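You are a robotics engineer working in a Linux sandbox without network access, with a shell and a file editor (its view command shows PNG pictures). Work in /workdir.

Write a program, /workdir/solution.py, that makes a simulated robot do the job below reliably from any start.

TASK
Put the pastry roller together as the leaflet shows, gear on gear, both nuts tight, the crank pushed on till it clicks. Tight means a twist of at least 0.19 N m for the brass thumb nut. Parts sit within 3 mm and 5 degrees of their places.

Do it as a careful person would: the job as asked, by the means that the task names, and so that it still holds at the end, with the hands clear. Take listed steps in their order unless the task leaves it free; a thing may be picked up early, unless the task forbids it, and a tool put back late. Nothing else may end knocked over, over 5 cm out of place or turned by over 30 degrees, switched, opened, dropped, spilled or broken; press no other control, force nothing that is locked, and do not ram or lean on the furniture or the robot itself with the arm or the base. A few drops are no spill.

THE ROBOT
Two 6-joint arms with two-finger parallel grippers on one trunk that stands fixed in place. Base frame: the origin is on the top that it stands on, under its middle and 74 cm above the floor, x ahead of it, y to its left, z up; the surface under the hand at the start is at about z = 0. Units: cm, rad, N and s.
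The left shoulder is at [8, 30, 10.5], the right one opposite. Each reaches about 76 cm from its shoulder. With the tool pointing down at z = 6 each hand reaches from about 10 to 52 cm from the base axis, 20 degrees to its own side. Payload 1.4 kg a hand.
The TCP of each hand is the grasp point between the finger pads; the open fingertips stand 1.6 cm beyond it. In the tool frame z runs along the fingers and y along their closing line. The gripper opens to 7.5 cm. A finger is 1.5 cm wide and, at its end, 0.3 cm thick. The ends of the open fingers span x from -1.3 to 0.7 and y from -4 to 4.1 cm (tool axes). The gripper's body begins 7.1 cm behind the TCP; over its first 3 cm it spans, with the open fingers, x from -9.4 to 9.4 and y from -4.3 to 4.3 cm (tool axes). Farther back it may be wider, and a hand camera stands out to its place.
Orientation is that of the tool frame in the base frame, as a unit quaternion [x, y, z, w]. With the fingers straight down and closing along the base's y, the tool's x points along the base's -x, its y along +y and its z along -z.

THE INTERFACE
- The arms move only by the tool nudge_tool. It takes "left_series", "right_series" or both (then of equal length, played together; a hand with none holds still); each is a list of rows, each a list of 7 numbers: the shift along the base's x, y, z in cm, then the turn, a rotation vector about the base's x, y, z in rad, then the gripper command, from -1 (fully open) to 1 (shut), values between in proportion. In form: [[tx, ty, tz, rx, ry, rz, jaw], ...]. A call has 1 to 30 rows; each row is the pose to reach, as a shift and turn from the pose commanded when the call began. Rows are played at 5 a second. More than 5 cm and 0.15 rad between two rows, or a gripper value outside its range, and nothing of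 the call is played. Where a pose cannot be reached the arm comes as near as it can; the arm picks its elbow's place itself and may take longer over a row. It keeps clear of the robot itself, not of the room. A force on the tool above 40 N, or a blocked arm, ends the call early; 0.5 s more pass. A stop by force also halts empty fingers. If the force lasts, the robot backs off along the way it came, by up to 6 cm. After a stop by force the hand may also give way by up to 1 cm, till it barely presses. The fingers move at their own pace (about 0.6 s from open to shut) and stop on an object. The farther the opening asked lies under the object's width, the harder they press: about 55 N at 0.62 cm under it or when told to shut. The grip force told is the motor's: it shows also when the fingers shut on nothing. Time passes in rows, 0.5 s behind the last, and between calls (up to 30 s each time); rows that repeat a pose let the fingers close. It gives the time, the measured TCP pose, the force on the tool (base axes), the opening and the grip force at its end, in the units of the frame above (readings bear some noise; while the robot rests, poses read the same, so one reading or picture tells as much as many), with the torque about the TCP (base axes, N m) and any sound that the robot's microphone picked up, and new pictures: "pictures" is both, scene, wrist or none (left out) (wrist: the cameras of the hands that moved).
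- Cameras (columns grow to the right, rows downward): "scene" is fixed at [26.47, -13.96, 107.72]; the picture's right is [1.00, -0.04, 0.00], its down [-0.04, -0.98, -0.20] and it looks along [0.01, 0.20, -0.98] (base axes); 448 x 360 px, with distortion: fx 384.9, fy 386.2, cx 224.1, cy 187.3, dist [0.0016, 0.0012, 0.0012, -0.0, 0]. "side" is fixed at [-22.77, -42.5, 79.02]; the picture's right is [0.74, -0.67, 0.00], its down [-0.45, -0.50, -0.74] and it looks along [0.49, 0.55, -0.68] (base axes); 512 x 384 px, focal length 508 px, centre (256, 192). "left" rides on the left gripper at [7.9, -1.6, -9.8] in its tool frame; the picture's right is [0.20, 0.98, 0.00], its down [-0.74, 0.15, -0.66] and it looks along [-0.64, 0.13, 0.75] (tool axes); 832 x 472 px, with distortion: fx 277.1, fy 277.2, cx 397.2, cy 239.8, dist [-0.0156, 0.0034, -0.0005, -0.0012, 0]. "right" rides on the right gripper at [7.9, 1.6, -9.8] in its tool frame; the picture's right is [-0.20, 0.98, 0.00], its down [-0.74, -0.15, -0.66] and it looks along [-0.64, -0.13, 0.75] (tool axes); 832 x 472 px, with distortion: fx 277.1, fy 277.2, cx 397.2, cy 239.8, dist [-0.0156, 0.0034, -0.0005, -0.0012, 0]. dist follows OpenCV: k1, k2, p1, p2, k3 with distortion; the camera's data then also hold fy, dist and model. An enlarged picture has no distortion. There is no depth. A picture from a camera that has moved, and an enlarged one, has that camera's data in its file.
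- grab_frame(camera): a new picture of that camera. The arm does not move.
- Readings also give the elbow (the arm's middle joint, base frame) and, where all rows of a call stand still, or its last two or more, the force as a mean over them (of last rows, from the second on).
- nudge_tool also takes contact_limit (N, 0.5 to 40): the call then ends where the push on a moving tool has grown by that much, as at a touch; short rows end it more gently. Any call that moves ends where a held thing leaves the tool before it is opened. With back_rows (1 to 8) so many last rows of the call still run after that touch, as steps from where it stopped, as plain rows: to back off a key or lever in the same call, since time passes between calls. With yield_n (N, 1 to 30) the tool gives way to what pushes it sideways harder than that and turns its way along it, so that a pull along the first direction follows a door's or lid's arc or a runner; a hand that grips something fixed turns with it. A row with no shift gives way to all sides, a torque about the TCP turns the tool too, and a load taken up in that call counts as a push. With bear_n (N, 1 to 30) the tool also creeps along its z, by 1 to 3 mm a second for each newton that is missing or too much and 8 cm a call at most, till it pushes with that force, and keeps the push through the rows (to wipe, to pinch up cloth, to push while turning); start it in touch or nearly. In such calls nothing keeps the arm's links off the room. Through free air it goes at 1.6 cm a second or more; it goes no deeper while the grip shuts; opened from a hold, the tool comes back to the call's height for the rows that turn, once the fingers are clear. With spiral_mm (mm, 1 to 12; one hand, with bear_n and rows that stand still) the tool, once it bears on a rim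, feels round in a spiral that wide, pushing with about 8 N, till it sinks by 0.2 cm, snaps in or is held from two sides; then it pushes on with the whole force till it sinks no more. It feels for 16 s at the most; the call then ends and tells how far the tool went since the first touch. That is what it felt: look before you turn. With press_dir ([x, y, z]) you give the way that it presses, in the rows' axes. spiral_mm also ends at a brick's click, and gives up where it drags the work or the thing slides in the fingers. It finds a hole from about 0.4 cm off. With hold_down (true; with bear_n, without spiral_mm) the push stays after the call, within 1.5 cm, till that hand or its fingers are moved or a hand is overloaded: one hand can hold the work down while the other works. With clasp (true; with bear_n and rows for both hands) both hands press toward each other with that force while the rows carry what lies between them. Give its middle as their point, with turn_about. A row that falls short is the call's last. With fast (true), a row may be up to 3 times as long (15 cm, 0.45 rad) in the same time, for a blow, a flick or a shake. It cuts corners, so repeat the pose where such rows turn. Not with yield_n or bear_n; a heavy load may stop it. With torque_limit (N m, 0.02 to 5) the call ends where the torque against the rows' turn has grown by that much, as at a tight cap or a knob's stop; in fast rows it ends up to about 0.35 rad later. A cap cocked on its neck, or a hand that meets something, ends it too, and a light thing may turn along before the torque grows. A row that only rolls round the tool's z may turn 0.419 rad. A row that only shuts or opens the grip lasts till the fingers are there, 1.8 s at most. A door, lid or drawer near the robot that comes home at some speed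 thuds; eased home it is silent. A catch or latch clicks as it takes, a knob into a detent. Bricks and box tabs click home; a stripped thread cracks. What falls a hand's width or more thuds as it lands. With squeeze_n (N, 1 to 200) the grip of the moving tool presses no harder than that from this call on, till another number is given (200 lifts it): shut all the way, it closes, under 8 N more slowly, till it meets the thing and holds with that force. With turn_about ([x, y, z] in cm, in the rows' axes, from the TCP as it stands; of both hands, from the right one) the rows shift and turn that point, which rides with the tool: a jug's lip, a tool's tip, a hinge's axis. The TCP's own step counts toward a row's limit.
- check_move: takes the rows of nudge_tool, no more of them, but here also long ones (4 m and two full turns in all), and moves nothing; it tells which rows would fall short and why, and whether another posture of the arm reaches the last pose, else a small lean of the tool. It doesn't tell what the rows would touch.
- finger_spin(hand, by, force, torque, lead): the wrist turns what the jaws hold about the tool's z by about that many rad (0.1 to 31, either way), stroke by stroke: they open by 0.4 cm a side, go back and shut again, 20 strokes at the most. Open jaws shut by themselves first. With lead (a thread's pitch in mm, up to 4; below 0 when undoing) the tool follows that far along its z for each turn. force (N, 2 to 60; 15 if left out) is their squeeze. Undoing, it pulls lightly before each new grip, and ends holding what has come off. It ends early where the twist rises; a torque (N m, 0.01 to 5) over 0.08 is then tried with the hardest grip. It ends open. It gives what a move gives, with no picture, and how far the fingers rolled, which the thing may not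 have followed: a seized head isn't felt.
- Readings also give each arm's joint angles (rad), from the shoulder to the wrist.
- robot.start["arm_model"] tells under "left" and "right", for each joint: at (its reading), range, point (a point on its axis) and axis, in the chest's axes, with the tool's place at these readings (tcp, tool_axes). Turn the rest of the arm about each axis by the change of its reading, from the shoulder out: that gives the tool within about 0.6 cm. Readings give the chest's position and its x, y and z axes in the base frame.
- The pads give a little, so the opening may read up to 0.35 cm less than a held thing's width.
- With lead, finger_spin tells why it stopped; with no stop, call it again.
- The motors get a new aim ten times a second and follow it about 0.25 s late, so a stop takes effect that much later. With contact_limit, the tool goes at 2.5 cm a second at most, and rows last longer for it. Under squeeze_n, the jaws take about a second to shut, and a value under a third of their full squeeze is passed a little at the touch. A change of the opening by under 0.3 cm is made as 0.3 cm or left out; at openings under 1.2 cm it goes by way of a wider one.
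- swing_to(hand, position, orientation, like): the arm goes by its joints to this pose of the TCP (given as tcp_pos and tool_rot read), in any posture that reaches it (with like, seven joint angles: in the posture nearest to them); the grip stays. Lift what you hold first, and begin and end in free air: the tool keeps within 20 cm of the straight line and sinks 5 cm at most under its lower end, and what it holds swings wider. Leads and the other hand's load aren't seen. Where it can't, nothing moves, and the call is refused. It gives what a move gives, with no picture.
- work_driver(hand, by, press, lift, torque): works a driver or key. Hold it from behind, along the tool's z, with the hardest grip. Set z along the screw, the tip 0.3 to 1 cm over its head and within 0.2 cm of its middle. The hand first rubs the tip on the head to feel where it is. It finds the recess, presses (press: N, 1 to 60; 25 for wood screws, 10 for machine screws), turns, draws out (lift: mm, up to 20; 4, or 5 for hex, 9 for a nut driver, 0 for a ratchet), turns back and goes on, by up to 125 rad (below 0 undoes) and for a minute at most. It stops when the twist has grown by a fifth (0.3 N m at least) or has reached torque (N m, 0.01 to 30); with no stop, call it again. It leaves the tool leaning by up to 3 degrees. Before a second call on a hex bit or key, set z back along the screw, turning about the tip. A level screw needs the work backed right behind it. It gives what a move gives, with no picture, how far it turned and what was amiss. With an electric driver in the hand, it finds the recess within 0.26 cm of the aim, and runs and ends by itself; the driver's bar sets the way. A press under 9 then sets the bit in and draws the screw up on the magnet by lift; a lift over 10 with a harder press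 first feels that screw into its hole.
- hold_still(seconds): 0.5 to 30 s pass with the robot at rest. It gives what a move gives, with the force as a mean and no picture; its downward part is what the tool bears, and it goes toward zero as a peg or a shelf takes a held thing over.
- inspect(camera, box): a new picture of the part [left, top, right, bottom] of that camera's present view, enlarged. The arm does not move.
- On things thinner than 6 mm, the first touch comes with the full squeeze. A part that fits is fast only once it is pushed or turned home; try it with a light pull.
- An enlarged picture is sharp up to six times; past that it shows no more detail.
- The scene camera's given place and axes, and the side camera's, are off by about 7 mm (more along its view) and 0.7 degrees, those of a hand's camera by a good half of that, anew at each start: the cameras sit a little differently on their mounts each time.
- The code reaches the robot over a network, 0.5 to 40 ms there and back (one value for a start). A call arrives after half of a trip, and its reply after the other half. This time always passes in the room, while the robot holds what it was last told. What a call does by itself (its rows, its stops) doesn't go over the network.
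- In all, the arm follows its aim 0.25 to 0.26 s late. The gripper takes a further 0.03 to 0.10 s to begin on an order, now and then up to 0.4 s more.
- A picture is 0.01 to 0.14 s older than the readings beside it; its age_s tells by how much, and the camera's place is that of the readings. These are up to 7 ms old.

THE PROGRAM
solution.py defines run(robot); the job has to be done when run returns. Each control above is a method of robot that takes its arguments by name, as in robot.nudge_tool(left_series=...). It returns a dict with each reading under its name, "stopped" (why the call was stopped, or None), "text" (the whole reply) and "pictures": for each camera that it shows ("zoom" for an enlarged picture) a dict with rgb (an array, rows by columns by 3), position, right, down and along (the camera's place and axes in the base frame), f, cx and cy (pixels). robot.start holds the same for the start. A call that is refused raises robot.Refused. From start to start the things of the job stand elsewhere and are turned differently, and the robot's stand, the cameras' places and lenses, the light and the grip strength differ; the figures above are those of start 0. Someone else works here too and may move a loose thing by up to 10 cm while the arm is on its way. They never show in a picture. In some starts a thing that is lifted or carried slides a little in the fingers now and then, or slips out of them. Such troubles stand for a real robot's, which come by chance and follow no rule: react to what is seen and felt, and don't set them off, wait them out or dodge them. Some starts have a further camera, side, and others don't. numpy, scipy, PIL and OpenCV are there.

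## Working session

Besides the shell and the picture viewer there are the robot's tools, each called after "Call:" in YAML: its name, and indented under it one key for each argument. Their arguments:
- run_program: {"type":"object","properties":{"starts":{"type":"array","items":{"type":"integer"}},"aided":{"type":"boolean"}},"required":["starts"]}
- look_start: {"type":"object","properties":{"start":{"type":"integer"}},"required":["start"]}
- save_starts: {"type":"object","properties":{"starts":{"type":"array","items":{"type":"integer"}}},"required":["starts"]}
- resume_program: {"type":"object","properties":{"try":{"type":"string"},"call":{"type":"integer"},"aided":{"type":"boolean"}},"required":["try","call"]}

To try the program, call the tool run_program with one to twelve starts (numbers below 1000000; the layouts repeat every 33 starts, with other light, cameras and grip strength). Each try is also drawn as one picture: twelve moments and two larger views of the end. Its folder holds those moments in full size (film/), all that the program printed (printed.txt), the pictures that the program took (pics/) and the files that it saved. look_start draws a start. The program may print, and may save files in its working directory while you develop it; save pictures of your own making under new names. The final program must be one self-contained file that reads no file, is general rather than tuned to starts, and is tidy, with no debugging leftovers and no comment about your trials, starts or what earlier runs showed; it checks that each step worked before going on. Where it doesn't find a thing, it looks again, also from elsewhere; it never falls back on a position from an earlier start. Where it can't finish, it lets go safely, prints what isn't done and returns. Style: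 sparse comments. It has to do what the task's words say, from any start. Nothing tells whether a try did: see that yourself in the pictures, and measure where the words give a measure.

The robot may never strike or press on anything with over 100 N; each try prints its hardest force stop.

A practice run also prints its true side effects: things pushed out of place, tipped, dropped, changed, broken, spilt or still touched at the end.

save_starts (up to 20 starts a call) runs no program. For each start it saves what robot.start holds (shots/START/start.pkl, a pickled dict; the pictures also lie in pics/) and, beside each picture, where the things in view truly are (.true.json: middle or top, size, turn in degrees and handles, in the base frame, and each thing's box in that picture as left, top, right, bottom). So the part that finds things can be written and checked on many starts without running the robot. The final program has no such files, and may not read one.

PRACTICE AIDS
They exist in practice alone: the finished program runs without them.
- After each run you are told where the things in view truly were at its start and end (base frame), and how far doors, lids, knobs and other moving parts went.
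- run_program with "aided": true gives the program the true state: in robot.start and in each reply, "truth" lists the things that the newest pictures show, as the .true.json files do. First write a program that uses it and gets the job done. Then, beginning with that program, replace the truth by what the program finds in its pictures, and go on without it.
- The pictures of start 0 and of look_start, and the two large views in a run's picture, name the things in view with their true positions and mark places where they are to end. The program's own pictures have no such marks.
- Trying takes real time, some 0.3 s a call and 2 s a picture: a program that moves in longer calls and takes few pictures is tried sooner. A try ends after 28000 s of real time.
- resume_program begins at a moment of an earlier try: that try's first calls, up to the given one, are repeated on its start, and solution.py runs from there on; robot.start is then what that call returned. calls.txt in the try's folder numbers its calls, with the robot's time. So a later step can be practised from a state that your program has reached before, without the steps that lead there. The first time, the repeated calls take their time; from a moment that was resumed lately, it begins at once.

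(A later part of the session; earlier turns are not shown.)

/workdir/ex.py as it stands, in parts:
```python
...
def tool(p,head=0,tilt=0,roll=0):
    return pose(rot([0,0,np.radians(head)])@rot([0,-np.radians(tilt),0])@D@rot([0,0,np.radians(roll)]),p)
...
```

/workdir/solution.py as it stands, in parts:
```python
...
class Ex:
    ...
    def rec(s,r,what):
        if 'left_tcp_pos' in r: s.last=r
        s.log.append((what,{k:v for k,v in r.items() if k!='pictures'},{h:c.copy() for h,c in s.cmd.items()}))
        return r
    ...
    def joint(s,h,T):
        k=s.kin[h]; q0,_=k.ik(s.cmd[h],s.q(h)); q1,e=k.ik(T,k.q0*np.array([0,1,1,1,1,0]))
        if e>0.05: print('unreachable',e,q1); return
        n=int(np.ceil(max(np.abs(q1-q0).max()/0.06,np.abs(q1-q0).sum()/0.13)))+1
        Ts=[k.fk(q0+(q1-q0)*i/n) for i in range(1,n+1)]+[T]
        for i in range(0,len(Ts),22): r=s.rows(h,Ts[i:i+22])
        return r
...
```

View /workdir/tmp/a.png

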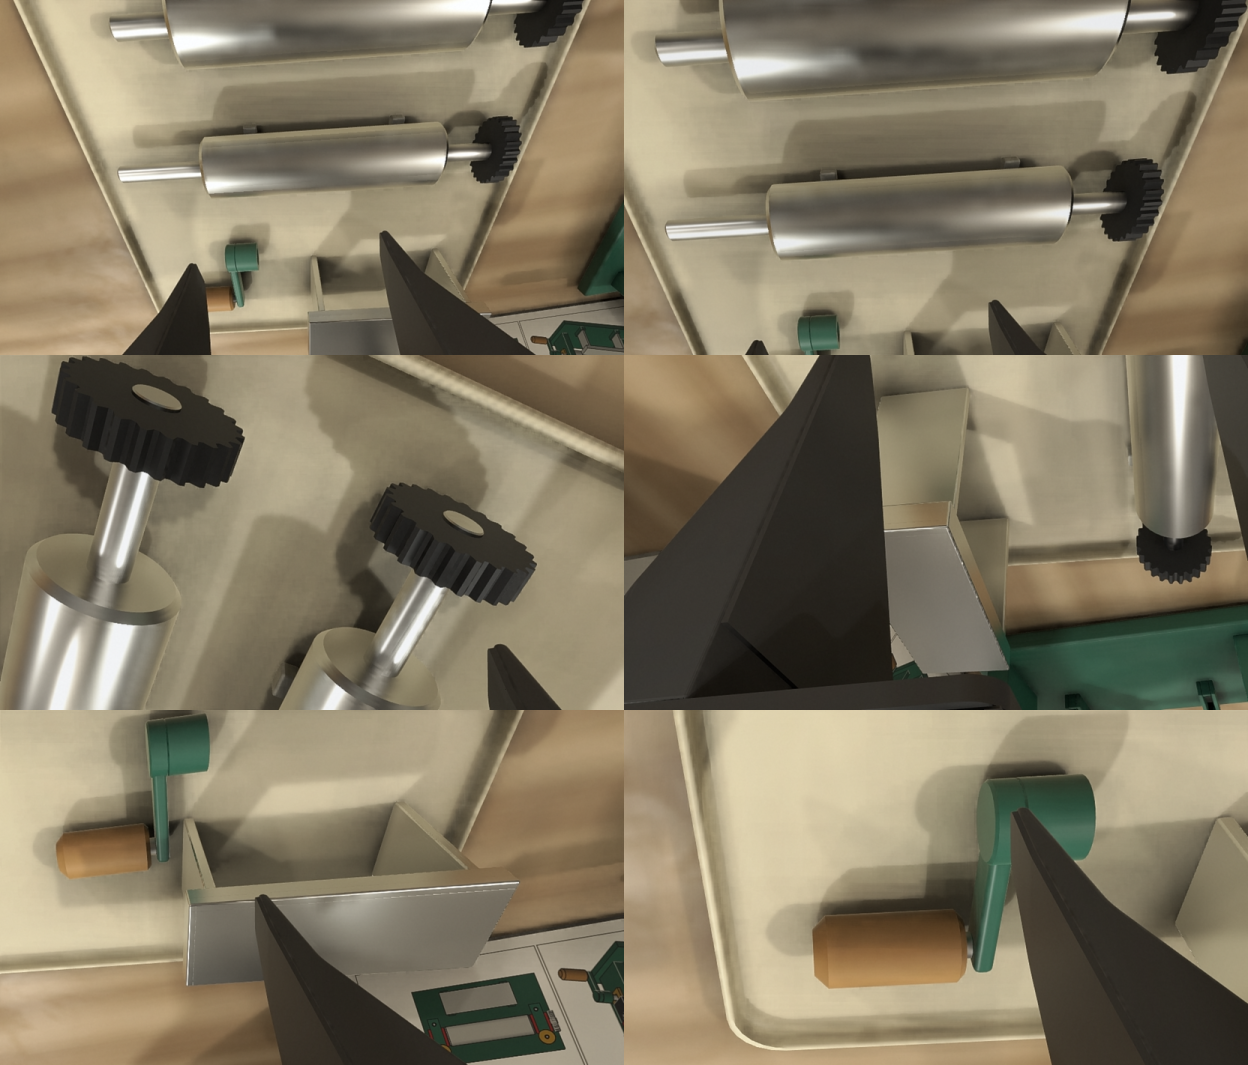

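```bash
mkdir -p /workdir/src && cd /workdir && cat > src/1_geometry.py <<'EOF'
"""Assembles the pastry roller. Units: cm, rad, N. Poses are 4x4 matrices."""
import itertools

import cv2
import numpy as np
from scipy.optimize import least_squares
from scipy.spatial import ConvexHull
from scipy.spatial.transform import Rotation

X, Y, Z = AXES = np.eye(3)
DEG = np.pi / 180


class Failed(Exception):
    """A step did not work."""


# ---------------------------------------------------------------- geometry

def rot(vector):
    return Rotation.from_rotvec(np.array(vector, float)).as_matrix()


def rotvec(R):
    return Rotation.from_matrix(R).as_rotvec()


def pose(R=AXES, p=(0, 0, 0)):
    R, p = np.asarray(R), np.asarray(p)
    T = np.zeros(np.broadcast_shapes(R.shape[:-2], p.shape[:-1]) + (4, 4))
    T[..., :3, :3], T[..., :3, 3], T[..., 3, 3] = R, p, 1
    return T


def shift(*p):
    return pose(AXES, p[0] if len(p) == 1 else p)


def turn(axis, angle):
    return pose(rot(np.multiply.outer(angle, axis)))


def flat(x, y, yaw, z=0.0):
    return pose(rot(np.multiply.outer(yaw, Z)), np.stack(np.broadcast_arrays(x, y, z), -1))


def inv(T):
    return np.linalg.inv(T)


def apply(T, points):
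    return points @ np.swapaxes(T[..., :3, :3], -1, -2) + T[..., None, :3, 3]


def twist(T):
    return np.concatenate([T[..., :3, 3], rotvec(T[..., :3, :3])], -1)


def untwist(d):
    return pose(rot(d[..., 3:]), d[..., :3])


def heading(T):
    return np.arctan2(T[..., 1, 0], T[..., 0, 0])


def wrap(angle):
    return (angle + np.pi) % (2 * np.pi) - np.pi


def norm(v):
    return np.linalg.norm(v, axis=-1)


def unit(v):
    return v / (norm(v)[..., None] + 1e-12)


def between(A, B, share):
    """Poses on the straight way from A to B."""
    share = np.asarray(share, float)[..., None]
    R = rot(share * rotvec(B[:3, :3] @ A[:3, :3].T)) @ A[:3, :3]
    return pose(R, A[:3, 3] + share * (B[:3, 3] - A[:3, 3]))


# -------------------------------------------------------------- kinematics

JOINT_AXES = np.array([Z, Y, Y, Y, Z, X])
LINKS = np.array([[0, 0, 0], [2, 0, 10.5], [0, 0, 26.4], [24.5, 0, 6], [7.4, 0, 0], [0, 0, 0]])
FLANGE = pose(np.array([-Z, Y, X]).T, (16.63, 0, -4.4))
LOW = np.array([-2.5, -1.536, -1.536, -1.536, -1.536, -2.059])
HIGH = np.array([2.5, 2.059, 1.483, 1.536, 1.536, 2.059])
STIFFNESS = np.array([8000, 8000, 8000, 1000, 1000, 1000.0])
FLEX = np.array([0, 1, 1, 10, 10, 10]) * 1e-5


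def chain(base, q):
    """The poses of the six joints and of the tool."""
    T, poses = shift(base), []
    for i in range(6):
        T = T @ pose(rot(q[..., i, None] * JOINT_AXES[i]), LINKS[i])
        poses.append(T)
    return np.stack(poses + [T @ FLANGE], -3)


def forward(base, q):
    return chain(base, q)[..., 6, :, :]


def inverse(base, T):
    """Joint angles for a tool pose; out of reach gives angles beyond the limits."""
    F = T @ inv(FLANGE)
    w = F[..., :3, 3] - base
    yaw = np.arctan2(w[..., 1], w[..., 0])
    M = rot(-yaw[..., None] * Z) @ F[..., :3, :3]
    pitch = np.arctan2(-M[..., 2, 0], M[..., 0, 0])
    pitch = wrap(pitch - 1) + 1
    r = norm(w[..., :2]) - LINKS[1, 0] - LINKS[4, 0] * np.cos(pitch)
    z = w[..., 2] - LINKS[1, 2] + LINKS[4, 0] * np.sin(pitch)
    upper, fore = norm(LINKS[2]), norm(LINKS[3])
    bend = np.arccos(np.clip((r * r + z * z - upper ** 2 - fore ** 2) / (2 * upper * fore), -1, 1))
    shoulder = np.arctan2(r, z) - np.arctan2(fore * np.sin(bend), upper + fore * np.cos(bend))
    elbow = np.where(bend > 0, bend - np.arctan2(LINKS[3, 0], LINKS[3, 2]), -3)
    return np.stack([yaw, shoulder, elbow, pitch - shoulder - elbow, np.arcsin(np.clip(M[..., 1, 0], -1, 1)),
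                     np.arctan2(-M[..., 1, 2], M[..., 1, 1])], -1)


def jacobian(links, point):
    axes = np.einsum('...jab,jb->...ja', links[..., :6, :3, :3], JOINT_AXES)
    arms = point[..., None, :] - links[..., :6, :3, 3]
    return np.swapaxes(np.concatenate([np.cross(axes, arms), axes], -1), -1, -2)
EOF
cat > tmp/t1.py <<'EOF'
exec(open('/workdir/src/1_geometry.py').read())
import pickle
np.set_printoptions(precision=3,suppress=True,linewidth=200)
def toq(side,j):
    j=np.array(j)[[0,1,3,4,5,6]]; s=1 if side=='left' else -1
    return np.array([-s*j[0],j[1],j[2]-np.pi/2,j[3],s*(j[4]-np.pi/2),-s*j[5]])
E=[]
for k in range(36):
    s=pickle.load(open(f'/workdir/shots/{k}/start.pkl','rb'))
    for side,sg in(('left',1),('right',-1)):
        T=pose(Rotation.from_quat(s[side+'_tool_rot']).as_matrix(),s[side+'_tcp_pos'])
        q=inverse(np.array([6,30*sg,0]),T); E.append(np.r_[q-toq(side,s[side+'_joint angles']),twist(inv(T)@forward(np.array([6,30*sg,0]),q))])
E=np.array(E);print(E.mean(0),E.std(0),np.abs(E).max(0),sep='\n')
for run in('007_start2','007_start9'):
  d=pickle.load(open(f'/workdir/runs/{run}/data.pkl','rb'))
  for side,sg in(('left',1),('right',-1)):
    E=[];M=[]
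    for p in d['pics']:
        if p['cam']!=side or p['zoom']: continue
        s=p['state'];T=pose(Rotation.from_quat(s[side+'_tool_rot']).as_matrix(),s[side+'_tcp_pos'])
        q=inverse(np.array([6,30*sg,0]),T);E.append(q-toq(side,s[side+'_joint angles']))
        u,_,v=np.linalg.svd(np.array([p['right'],p['down'],p['along']]).T);M.append(twist(inv(T)@pose(u@v,p['position'])))
    print(run,side,np.mean(E,0)*1e3,np.std(E,0)*1e3,'\n   ',np.mean(M,0),np.std(M,0))
print(s['left_tool_rot'],s['left_tcp_pos'],p['right'],p['position'],p.keys())
print(d['log'][5][1]['text'])
EOF
python3 tmp/t1.py
```

```text
[-0. -0. -0.  0.  0. -0.  0.  0.  0. -0.  0.  0.]
[0.001 0.001 0.001 0.001 0.001 0.001 0.    0.    0.    0.    0.    0.   ]
[0.002 0.003 0.003 0.003 0.003 0.002 0.    0.    0.    0.    0.    0.   ]
007_start2 left [-0.121 -0.139  0.024  0.178  0.388 -0.357] [1.317 0.878 1.033 1.013 1.457 1.365] 
    [ 7.87  -1.498 -9.807 -0.599 -0.489  1.304] [0.019 0.018 0.014 0.001 0.001 0.001]
007_start2 right [ 0.037 -0.542  0.425 -0.204  0.065  0.197] [0.848 1.086 1.558 1.407 1.167 1.152] 
    [ 7.799  1.645 -9.78  -0.515 -0.633  1.689] [0.019 0.014 0.015 0.001 0.001 0.001]
007_start9 left [-0.093  0.198  0.057  0.062  0.082  0.095] [1.256 0.885 1.029 1.049 1.003 1.361] 
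    [ 7.869 -1.502 -9.807 -0.601 -0.488  1.304] [0.02  0.016 0.017 0.001 0.001 0.001]
007_start9 right [ 0.014 -0.225 -0.214  0.236  0.177  0.028] [0.595 1.313 1.746 1.519 0.962 1.012] 
    [ 7.803  1.638 -9.77  -0.516 -0.633  1.689] [0.016 0.019 0.014 0.002 0.001 0.001]
[-0.257, 0.957, 0.036, 0.127] [24.95, 44.95, 19.84] [0.202 0.979 0.033] [ 18.77 -28.42  24.38] dict_keys(['position', 'right', 'down', 'along', 'f', 'cx', 'cy', 'age_s', 'rgb', 'cam', 'tag', 'zoom', 'state', 'truth'])
time: 19.9
left_tcp_pos: [23.85, 23.23, 21.12]
left_tool_rot: [0.673, 0.703, 0.015, 0.229]
left_force: [0.9, 1.5, -3.1]
left_wrist_torque: [-0.08, -0.06, 0.01]
left_opening: 7.5
left_finger_force: 0.1
left_joint angles: [0.471, -0.569, 0.0, 1.918, 1.339, 1.47, -1.031]
left_elbow: [-4.91, 35.49, 32.71]
right_tcp_pos: [39.61, -29.48, 11.82]
right_tool_rot: [0.002, 1.0, 0.005, -0.019]
right_force: [-0.3, 0.2, -0.2]
right_wrist_torque: [0.03, 0.0, 0.01]
right_opening: 7.5
right_finger_force: 0.1
right_joint angles: [0.009, 0.461, 0.0, 1.29, 1.428, 1.56, 0.01]
right_elbow: [19.71, -29.9, 34.2]
left joints allow a turn about the tool's z of: [0.873, -3.665]
chest position: [0.0, 0.01, 10.5]
chest axes: [[1.0, 0.0, 0.0], [0.0, 1.0, 0.0], [0.0, 0.0, 1.0]]
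```

```bash
cd /workdir && cat > tmp/t2.py <<'EOF'
exec(open('/workdir/src/1_geometry.py').read())
import pickle
np.set_printoptions(precision=1,suppress=True,linewidth=220)
B=np.array([6,30,0])
for run in('007_start2','007_start9'):
  d=pickle.load(open(f'/workdir/runs/{run}/data.pkl','rb'))
  rows={}
  for l in d['log']:
    if len(l)>3:
        s=l[1];T=pose(Rotation.from_quat(s['left_tool_rot']).as_matrix(),s['left_tcp_pos'])
        rows.setdefault(l[3],[]).append((inverse(B,T),inverse(B,l[2]['left'])))
  for j,r in rows.items():
    r=np.array(r);q0=r[-1,1]
    print(j,'aim ',(r[:,1,j]-q0[j])*1e3);print('  read',(r[:,0,j]-q0[j])*1e3)
  # lag after long moves
  for side,sg in(('left',1),('right',-1)):
    B2=np.array([6,30*sg,0]);prev=None;L=[]
    for l in d['log']:
        if l[0]!=('nudge',side) or len(l)>3: continue
        s=l[1];T=pose(Rotation.from_quat(s[side+'_tool_rot']).as_matrix(),s[side+'_tcp_pos']);a=inverse(B2,l[2][side])
        if prev is not None: L.append(np.r_[inverse(B2,T)-a,a-prev])
        prev=a
    L=np.array(L)
    for j in range(6):
        p=L[L[:,6+j]>.03,j]*1e3;m=L[L[:,6+j]<-.03,j]*1e3
        print(side,j,'moving + %.1f±%.1f  moving - %.1f±%.1f'%(p.mean(),p.std(),m.mean(),m.std()),end=' | ' if j%2==0 else '\n')
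EOF
python3 tmp/t2.py
```

```text
0 aim  [ -4.  -8. -12. -16. -20. -24. -28. -24. -20. -16. -12.  -8.  -4.   0.]
  read [ -5.4  -6.5 -10.4 -11.2 -18.4 -18.8 -25.6 -23.2 -23.8 -22.9 -17.3 -16.4 -12.5  -6.2]
1 aim  [ 4.  8. 12. 16. 20. 24. 28. 24. 20. 16. 12.  8.  4.  0.]
  read [-4.6 -2.2 -2.2  8.7  8.7 20.8 20.8 20.8 20.8 19.  20.1 18.1 10.2 10.3]
2 aim  [ 4.  8. 12. 16. 20. 24. 28. 24. 20. 16. 12.  8.  4.  0.]
  read [-2.1  4.7  6.9 12.2 14.4 20.4 20.4 20.9 19.6 19.6 18.4 18.8 19.2 11.7]
3 aim  [ 6. 12. 18. 24. 30. 36. 42. 36. 30. 24. 18. 12.  6.  0.]
  read [ 1.5  7.5 10.1 17.3 23.  30.5 34.7 33.  34.1 26.5 26.  17.  16.4  7.2]
4 aim  [ 6. 12. 18. 24. 30. 36. 42. 36. 30. 24. 18. 12.  6.  0.]
  read [ 2.1  8.3  5.8 13.9 20.  23.7 31.9 32.1 32.4 28.1 19.8 19.9 11.7  8.3]
5 aim  [ -6. -12. -18. -24. -30. -36. -42. -36. -30. -24. -18. -12.  -6.   0.]
  read [ -0.8  -0.8 -10.  -18.6 -19.1 -28.9 -37.2 -34.6 -35.5 -34.1 -29.  -16.  -19.   -6.1]
left 0 moving + -3.6±2.8  moving - 7.3±4.6 | left 1 moving + -7.0±2.8  moving - 3.8±3.3
left 2 moving + -6.4±2.6  moving - 12.9±2.7 | left 3 moving + -6.2±3.1  moving - 7.7±2.3
left 4 moving + -7.6±4.7  moving - 5.8±3.5 | left 5 moving + -9.1±4.1  moving - 10.6±3.5
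right 0 moving + -3.6±1.0  moving - 4.3±1.0 | right 1 moving + -9.7±4.4  moving - 8.9±3.6
right 2 moving + -6.7±3.3  moving - 10.2±6.8 | right 3 moving + -7.6±4.2  moving - 10.1±4.7
right 4 moving + -6.8±2.4  moving - 5.2±3.3 | right 5 moving + -8.2±2.4  moving - 8.5±2.1
0 aim  [ -4.  -8. -12. -16. -20. -24. -28. -24. -20. -16. -12.  -8.  -4.   0.]
  read [ -4.4  -8.1  -6.6 -15.1 -15.1 -21.2 -29.  -26.9 -23.6 -21.5 -20.2 -14.8 -12.1  -8.7]
1 aim  [ 4.  8. 12. 16. 20. 24. 28. 24. 20. 16. 12.  8.  4.  0.]
  read [ 7.5  6.9  6.6 10.2 10.2 16.1 20.5 20.5 20.5 20.6 20.5 11.7 13.5  8.2]
2 aim  [ 4.  8. 12. 16. 20. 24. 28. 24. 20. 16. 12.  8.  4.  0.]
  read [-1.3  0.3  7.3  8.1 14.8 16.7 18.9 18.9 20.4 21.1 21.6 20.5 12.  10.2]
3 aim  [ 6. 12. 18. 24. 30. 36. 42. 36. 30. 24. 18. 12.  6.  0.]
  read [-0.3  5.9  6.5 12.4 18.  23.4 29.1 29.  28.9 28.3 23.3 19.2 17.3  9.5]
4 aim  [ 6. 12. 18. 24. 30. 36. 42. 36. 30. 24. 18. 12.  6.  0.]
  read [ 1.8  8.  14.4 18.3 19.9 30.3 34.3 34.3 34.7 24.  24.2 16.1 16.1  8.3]
5 aim  [ -6. -12. -18. -24. -30. -36. -42. -36. -30. -24. -18. -12.  -6.   0.]
  read [ -2.2  -7.  -12.1 -20.8 -23.8 -29.4 -34.6 -33.7 -35.5 -29.5 -26.4 -19.5 -17.2  -5.2]
left 0 moving + -3.9±1.7  moving - 3.0±2.5 | left 1 moving + -5.9±2.6  moving - 5.5±2.9
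left 2 moving + -8.4±2.7  moving - 10.4±3.5 | left 3 moving + -6.8±2.8  moving - 7.9±2.9
left 4 moving + -6.2±2.7  moving - 9.1±4.2 | left 5 moving + -6.2±2.5  moving - 6.3±2.8
right 0 moving + -4.0±1.5  moving - 3.2±1.7 | right 1 moving + -10.5±4.5  moving - 8.7±3.3
right 2 moving + -8.3±4.2  moving - 13.1±6.0 | right 3 moving + -6.7±2.8  moving - 9.4±3.8
right 4 moving + -9.1±2.4  moving - 7.6±2.3 | right 5 moving + -9.1±2.1  moving - 6.9±2.6
```

```bash
cd /workdir && cat > tmp/exA.py <<'EOF'
import pickle
np.set_printoptions(precision=2,suppress=True,linewidth=200)
DOWN=np.diag([-1.,1,-1])
def tool(p,head=0,tilt=0,roll=0):
    return pose(rot(Z*head*DEG)@rot(-Y*tilt*DEG)@DOWN@rot(Z*roll*DEG),p)
class A:
    def __init__(s,robot,side,log):
        s.r=robot;s.side=side;s.base=np.array([6,30 if side=='left' else -30,0.]);s.log=log;s.jaw=-1
        s.take(robot.start);s.aim=s.read.copy()
    def take(s,r):
        s.last=r;s.T=pose(Rotation.from_quat(r[s.side+'_tool_rot']).as_matrix(),r[s.side+'_tcp_pos']);s.read=inverse(s.base,s.T)
    def play(s,qs,**kw):
        qs=np.array(qs)
        for i in range(0,len(qs),30):
            C=forward(s.base,s.aim);T=forward(s.base,qs[i:i+30])
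            rows=np.c_[T[:,:3,3]-C[:3,3],rotvec(T[:,:3,:3]@C[:3,:3].T),np.full(len(T),s.jaw)]
            r=s.r.nudge_tool(**{s.side+'_series':rows.tolist()},**kw);s.aim=qs[i:i+30][-1].copy();s.take(r)
            if r['stopped']: print('STOP',r['stopped'])
    def go(s,T):
        q=inverse(s.base,T)
        if np.any(q<LOW) or np.any(q>HIGH): print('unreachable',q);return False
        n=int(np.ceil(max(np.abs(q-s.aim).max()/.06,np.abs(q-s.aim).sum()/.13)))+1
        qs=s.aim+(q-s.aim)*np.arange(1,n+1)[:,None]/n
        for i in range(0,n,20): s.play(qs[i:i+20])
        return True
def run(robot):
    pics=[];log=[];rng=np.random.default_rng(0)
    L=A(robot,'left',log);R=A(robot,'right',log)
    def shot(cam,tag,P=None,rad=0,base=None):
        if P is None: p=robot.grab_frame(camera=cam)['pictures'][cam]
        else:
            c=np.array([base['right'],base['down'],base['along']])@(np.array(P)-base['position'])
            u,v=base['f']*c[:2]/c[2]+[base['cx'],base['cy']];m=base['f']*rad/c[2];H,W=base['rgb'].shape[:2]
            box=[max(0,u-m),max(0,v-m),min(W,u+m),min(H,v+m)]
            if box[2]-box[0]<10 or box[3]-box[1]<10: print('off',tag);return
            p=robot.inspect(camera=cam,box=[int(b) for b in box])['pictures']['zoom']
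        pics.append(dict(p,tag=tag,cam=cam,L=L.T.copy(),R=R.T.copy(),open=(L.last['left_opening'],R.last['right_opening'])));return p
    try:
        sc=robot.start['pictures']['scene']
        L.go(tool([36,30,17],0,12));R.go(tool([36,-30,17],0,12));R.go(tool([25,-45,22],-30,20))
        for i,(tilt,roll) in enumerate(((85,0),(85,90),(85,-90),(85,45))):
            L.go(tool([38,8,36],-35,tilt,roll));shot('scene',f'grip{i}',L.T[:3,3]-8*L.T[:3,2],13,sc)
        L.jaw=.3;L.go(tool([38,8,36],-35,85,0));shot('scene','grip4',L.T[:3,3]-8*L.T[:3,2],13,sc);L.jaw=-1
        L.go(tool([30,8,34],-45,75,0))
        R.go(tool([36,-22,30],40,30,0));R.go(tool([44,-12,28],35,45,-100));p=shot('right','peer0');shot('right','peer0z',L.T[:3,3]-6*L.T[:3,2],12,p)
        L.go(tool([30,8,34],-45,75,70));p=shot('right','peer1');shot('right','peer1z',L.T[:3,3]-6*L.T[:3,2],12,p)
        R.go(tool([36,-22,30],40,30,0));R.go(tool([25,-45,22],-30,20))
        L.go(tool([22,18,24],-30,20))
        D=np.array([4,7,9,7,7.5,8])*1e-3
        for mode in('plain','lag','iter','iter.5','dither3','dither6','ditherc'):
            E=[]
            for k in range(8):
                T=tool([rng.uniform(15,20),rng.uniform(-0,14),rng.uniform(12,15)],rng.uniform(-90,-50),12);T[1,3]+=0 if T[1,3]>4 else 8
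                q=inverse(L.base,T);e=[]
                L.go(shift(rng.normal(0,.6,3)+[0,0,1.5])@T)
                sg=np.sign(q-L.read)
                if mode=='plain': L.play([q]);e.append(L.T[:3,3]-T[:3,3])
                elif mode.startswith('dither'):
                    if mode=='ditherc':
                        t=np.arange(14)[:,None];L.play(np.vstack([q,q+D*np.linspace(1.6,.5,14)[:,None]*np.cos(np.pi*t/2+np.arange(6)*np.pi/2*0),q]))
                    else:
                        n=int(mode[-1]);amp=np.repeat(np.linspace(1.5,.6,n*2)*(-1)**np.arange(n*2),2)
                        L.play(np.vstack([q,q+amp[:,None]*D*[1,1,-1,1,1,1],q]))
                    e.append(L.T[:3,3]-T[:3,3])
                else:
                    L.play([q+sg*D]*2);e.append(L.T[:3,3]-T[:3,3])
                    if mode!='lag':
                        for it in range(5):
                            err=q-L.read;new=np.sign(err);big=np.abs(err)>.001
                            a=np.where(big,np.where(new==sg,L.aim+err*(1 if mode=='iter' else .6),q+new*D*.6),L.aim);sg=np.where(big,new,sg)
                            L.play([a]);e.append(L.T[:3,3]-T[:3,3])
                E.append(e);log.append((mode,T,e,L.T.copy()))
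            E=np.array(E)*10
            print(mode,'xy',norm(E[...,:2]).mean(0),'z',np.abs(E[...,2]).mean(0),'last',norm(E[:,-1,:2]),'mean',E[:,-1].mean(0))
    finally: pickle.dump(dict(pics=pics,log=log),open('data.pkl','wb'))
EOF
cat src/1_geometry.py tmp/exA.py > solution.py
```

```text
(no output)
```

Call:
run_program:
  starts: [0]

```text
start 0: the program ran to its end; ended at 366 s after 223 calls; force stops 0; side effects: none; picture: runs/008_start0/film.png
truly, at the start (base frame, cm): dough roller frame middle [37.4, 11.5, 7.8], turned -179.0 degrees; brass bearing middle [24.0, 43.4, 1.3], turned -90.0 degrees; brass bearing middle [30.8, 43.4, 1.3], turned -90.0 degrees; spacer block middle [24.0, 37.0, 2.3], turned -90.0 degrees; spacer block middle [30.8, 37.0, 2.3], turned -90.0 degrees; pressure block middle [24.0, 30.6, 1.1], turned -90.0 degrees; pressure block middle [30.8, 30.6, 1.1], turned -90.0 degrees; long-axle roller middle [30.3, -18.1, 2.3], turned 172.0 degrees; short-axle roller middle [23.5, -15.9, 2.3], turned 171.0 degrees; feed table middle [41.5, -14.1, 4.2], turned -98.0 degrees; cheek cap middle [41.5, 43.6, 1.0], turned -90.0 degrees; cheek cap middle [41.5, 37.8, 1.0], turned -90.0 degrees; crank middle [38.8, -26.9, 1.5], turned -8.0 degrees; brass thumb nut middle [38.0, 31.0, 1.2], turned -90.0 degrees; brass thumb nut middle [44.5, 31.0, 1.2], turned -90.0 degrees; grey tray middle [34.5, 37.0, 0.6], turned -90.0 degrees
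truly, at the end (base frame, cm): dough roller frame middle [37.4, 11.5, 7.8], turned -179.0 degrees; brass bearing middle [24.0, 43.4, 1.3], turned -90.0 degrees; brass bearing middle [30.8, 43.4, 1.3], turned -90.0 degrees; spacer block middle [24.0, 37.0, 2.3], turned -90.0 degrees; spacer block middle [30.8, 37.0, 2.3], turned -90.0 degrees; pressure block middle [24.0, 30.6, 1.1], turned -90.0 degrees; pressure block middle [30.8, 30.6, 1.1], turned -90.0 degrees; long-axle roller middle [30.3, -18.1, 2.3], turned 172.0 degrees; short-axle roller middle [23.5, -15.9, 2.3], turned 171.0 degrees; feed table middle [41.5, -14.1, 4.2], turned -98.0 degrees; cheek cap middle [41.5, 43.6, 1.0], turned -90.0 degrees; cheek cap middle [41.5, 37.8, 1.0], turned -90.0 degrees; crank middle [38.8, -26.9, 1.5], turned -8.0 degrees; brass thumb nut middle [38.0, 31.0, 1.2], turned -90.0 degrees; brass thumb nut middle [44.5, 31.0, 1.2], turned -90.0 degrees; yellow t-shirt middle [21.2, -50.0, 2.2], its own corners (two of the hem, then the upper outer ends) [[16.1, -52.3, 0.3], [21.6, -49.4, 0.2], [24.4, -56.2, 0.1], [16.8, -38.5, 0.2]], the middle of its top edge [25.7, -46.5, 0.2], 22% lying open
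unreachable [ 0.19  0.1  -0.57  1.57  0.25 -0.45]
unreachable [ 0.19  0.1  -0.57  1.57  0.25 -0.45]
plain xy [1.4] z [2.08] last [1.04 2.17 2.21 0.52 0.72 1.95 1.74 0.83] mean [0.26 0.7  1.83]
lag xy [1.35] z [0.55] last [1.12 2.39 1.38 0.85 1.96 1.24 1.7  0.17] mean [ 0.44  0.73 -0.55]
iter xy [1.1  0.56 0.87 0.68 0.79 0.71] z [0.53 0.53 0.83 0.71 0.61 0.48] last [0.65 0.93 0.5  0.34 0.52 1.04 0.86 0.87] mean [0.17 0.19 0.1 ]
iter.5 xy [1.64 0.83 0.9  0.76 0.49 0.65] z [0.76 1.14 0.81 0.71 0.38 0.28] last [0.69 1.02 0.53 0.93 0.61 0.54 0.66 0.18] mean [ 0.08  0.17 -0.18]
dither3 xy [1.13] z [0.87] last [1.54 1.12 0.58 0.89 1.45 1.18 0.93 1.33] mean [ 0.64  0.85 -0.87]
dither6 xy [1.19] z [1.11] last [1.13 0.68 1.08 1.21 1.84 1.26 1.39 0.9 ] mean [ 0.77  0.59 -1.04]
ditherc xy [1.08] z [0.71] last [1.12 1.08 1.04 0.9  1.22 1.41 1.28 0.59] mean [ 0.29  0.74 -0.59]
```

```bash
cd /workdir && python3 -c "
import pickle,numpy as np,cv2
d=pickle.load(open('runs/008_start0/data.pkl','rb'))
print([(p['tag'],p['rgb'].shape) for p in d['pics']])
def g(i):
    a=(255*(d['pics'][i]['rgb']/255.)**.6).astype(np.uint8);h,w=a.shape[:2]
    if w>h*1.5: a=a[:,(w-int(h*1.24))//2:][:,:int(h*1.24)]
    return cv2.resize(a,(448,360),interpolation=cv2.INTER_AREA)
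ims=[g(i) for i in (0,1,2,4,6,8)]
cv2.imwrite('tmp/a.png',np.vstack([np.hstack(ims[k:k+3]) for k in(0,3)])[...,::-1])
"
```

```text
[('grip0', (358, 448, 3)), ('grip1', (358, 448, 3)), ('grip2', (358, 448, 3)), ('grip3', (358, 448, 3)), ('grip4', (358, 448, 3)), ('peer0', (472, 832, 3)), ('peer0z', (474, 832, 3)), ('peer1', (472, 832, 3)), ('peer1z', (474, 832, 3))]
```

View /workdir/tmp/a.png

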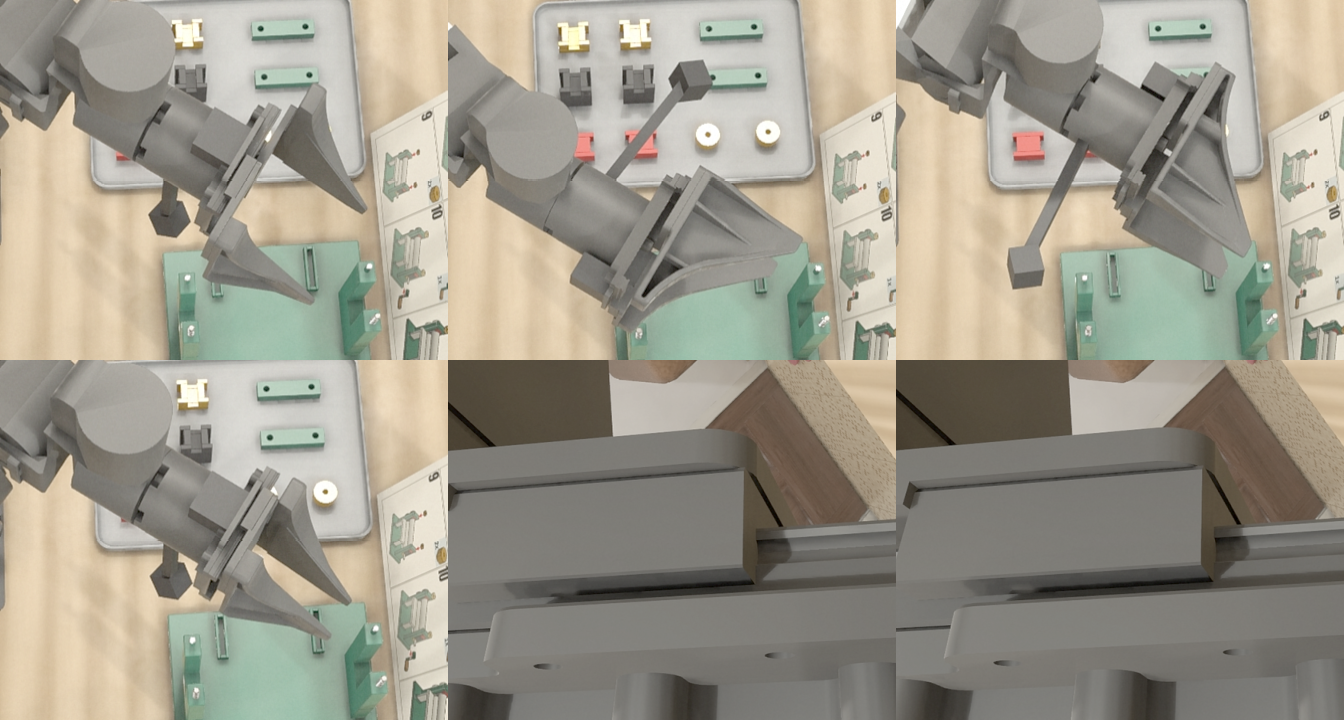

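```bash
cd /workdir && cat > tmp/t3.py <<'EOF'
exec(open('/workdir/src/1_geometry.py').read())
import pickle
d=pickle.load(open('runs/008_start0/data.pkl','rb'))
def rect(p,f,ur,vr,k=24):
    u,_,v=np.linalg.svd(np.array([p['right'],p['down'],p['along']]).T);C=pose(u@v,p['position'])
    U,V=np.meshgrid(np.arange(ur[0]*k,ur[1]*k)/k,np.arange(vr[0]*k,vr[1]*k)/k)
    P=apply(inv(C)@p['L'],f(U,V).reshape(-1,3));uv=(p['f']*P[:,:2]/P[:,2:]+[p['cx']-.5,p['cy']-.5]).reshape(*U.shape,2).astype(np.float32)
    im=cv2.remap((255*np.clip(p['rgb']/200.,0,1)**.7).astype(np.uint8),uv[...,0],uv[...,1],cv2.INTER_CUBIC)
    for a in range(ur[0],ur[1]):
        for b in range(vr[0],vr[1]): cv2.circle(im,((a-ur[0])*k,(b-vr[0])*k),1 if a%5 or b%5 else 3,(255,0,0) if a and b else (0,0,255),-1)
    print(apply(inv(p['L']),C[None,:3,3]))
    return im
P=d['pics']
a=rect(P[1],lambda U,V:np.stack([V,0*U+Y0,U],-1),(-20,4),(-13,11)) if (Y0:=-3.75) else 0
b=rect(P[2],lambda U,V:np.stack([V,0*U+3.75,U],-1),(-20,4),(-13,11))
c=rect(P[0],lambda U,V:np.stack([0*U-2,V,U],-1),(-20,4),(-8,8))
e=rect(P[4],lambda U,V:np.stack([0*U-2,V,U],-1),(-20,4),(-8,8))
cv2.imwrite('tmp/a.png',np.vstack([np.hstack([a,b]),np.hstack([c,e])])[...,::-1])
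EOF
python3 tmp/t3.py
```

```text
[[-25.29941577  71.56216984  -4.05646514]]
[[ 24.0570095  -71.93700327  -3.4029772 ]]
[[-71.69714007 -25.10535426  -3.84966139]]
[[-72.14652109 -23.88539819  -3.08409599]]
```

View /workdir/tmp/a.png

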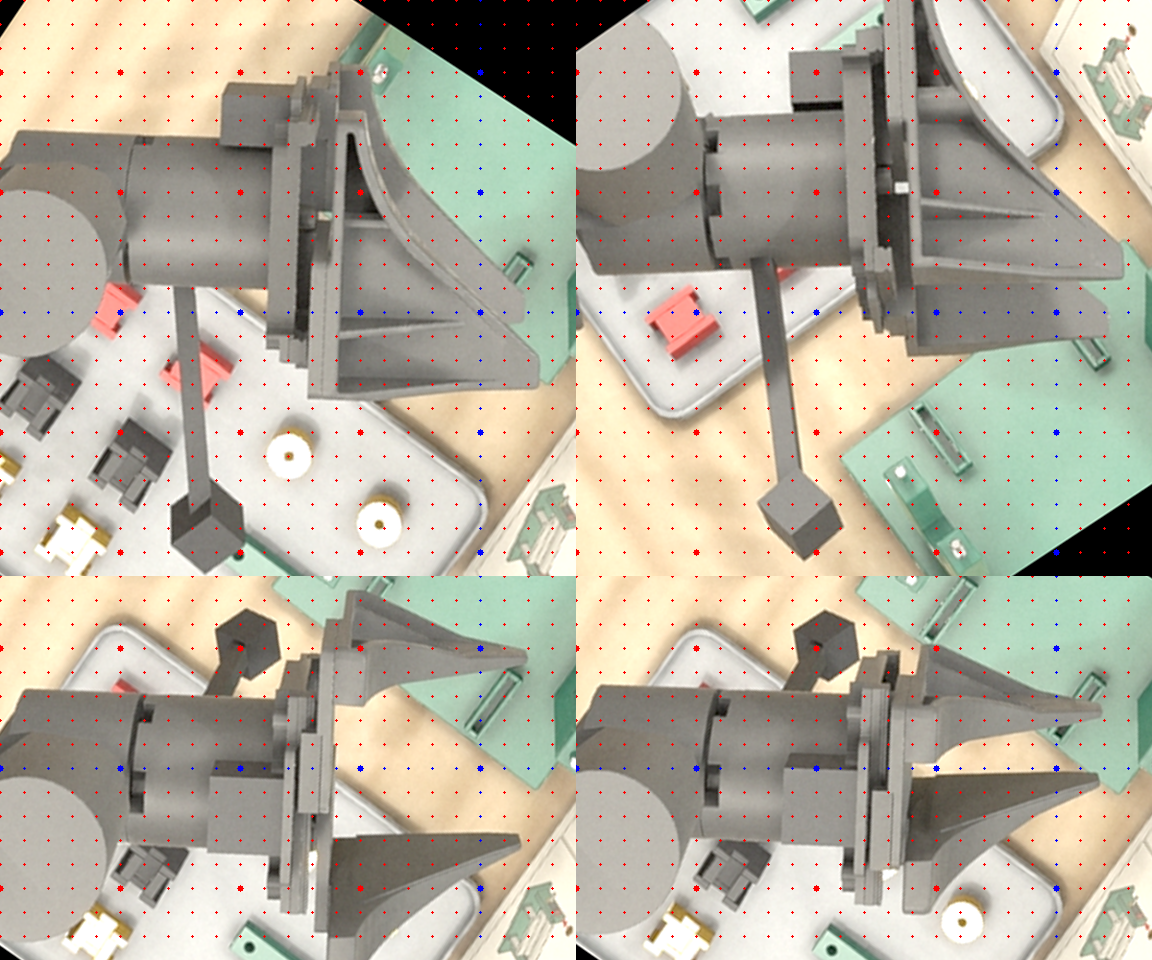

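```bash
cd /workdir && python3 -c "
import pickle,numpy as np,cv2
d=pickle.load(open('runs/007_start2/data.pkl','rb'))
def g(i):
    return (255*np.clip(d['pics'][i]['rgb']/200.,0,1)**.6).astype(np.uint8)
a=np.vstack([np.hstack([g(22)[:472,100:732],g(23)[:472,100:732]]),np.hstack([g(27)[:472,100:732],g(31)[:472,100:732]])])
cv2.imwrite('tmp/a.png',a[...,::-1])
for i in (22,23,27,31): p=d['pics'][i];print(p['f'],p['cx'],p['cy'],p['state']['left_opening'])
"
```

```text
277.1 397.2 239.8 7.5
663.4 422.1 259.0 7.5
663.4 422.1 259.0 3.8
663.4 424.3 259.0 0.0
```

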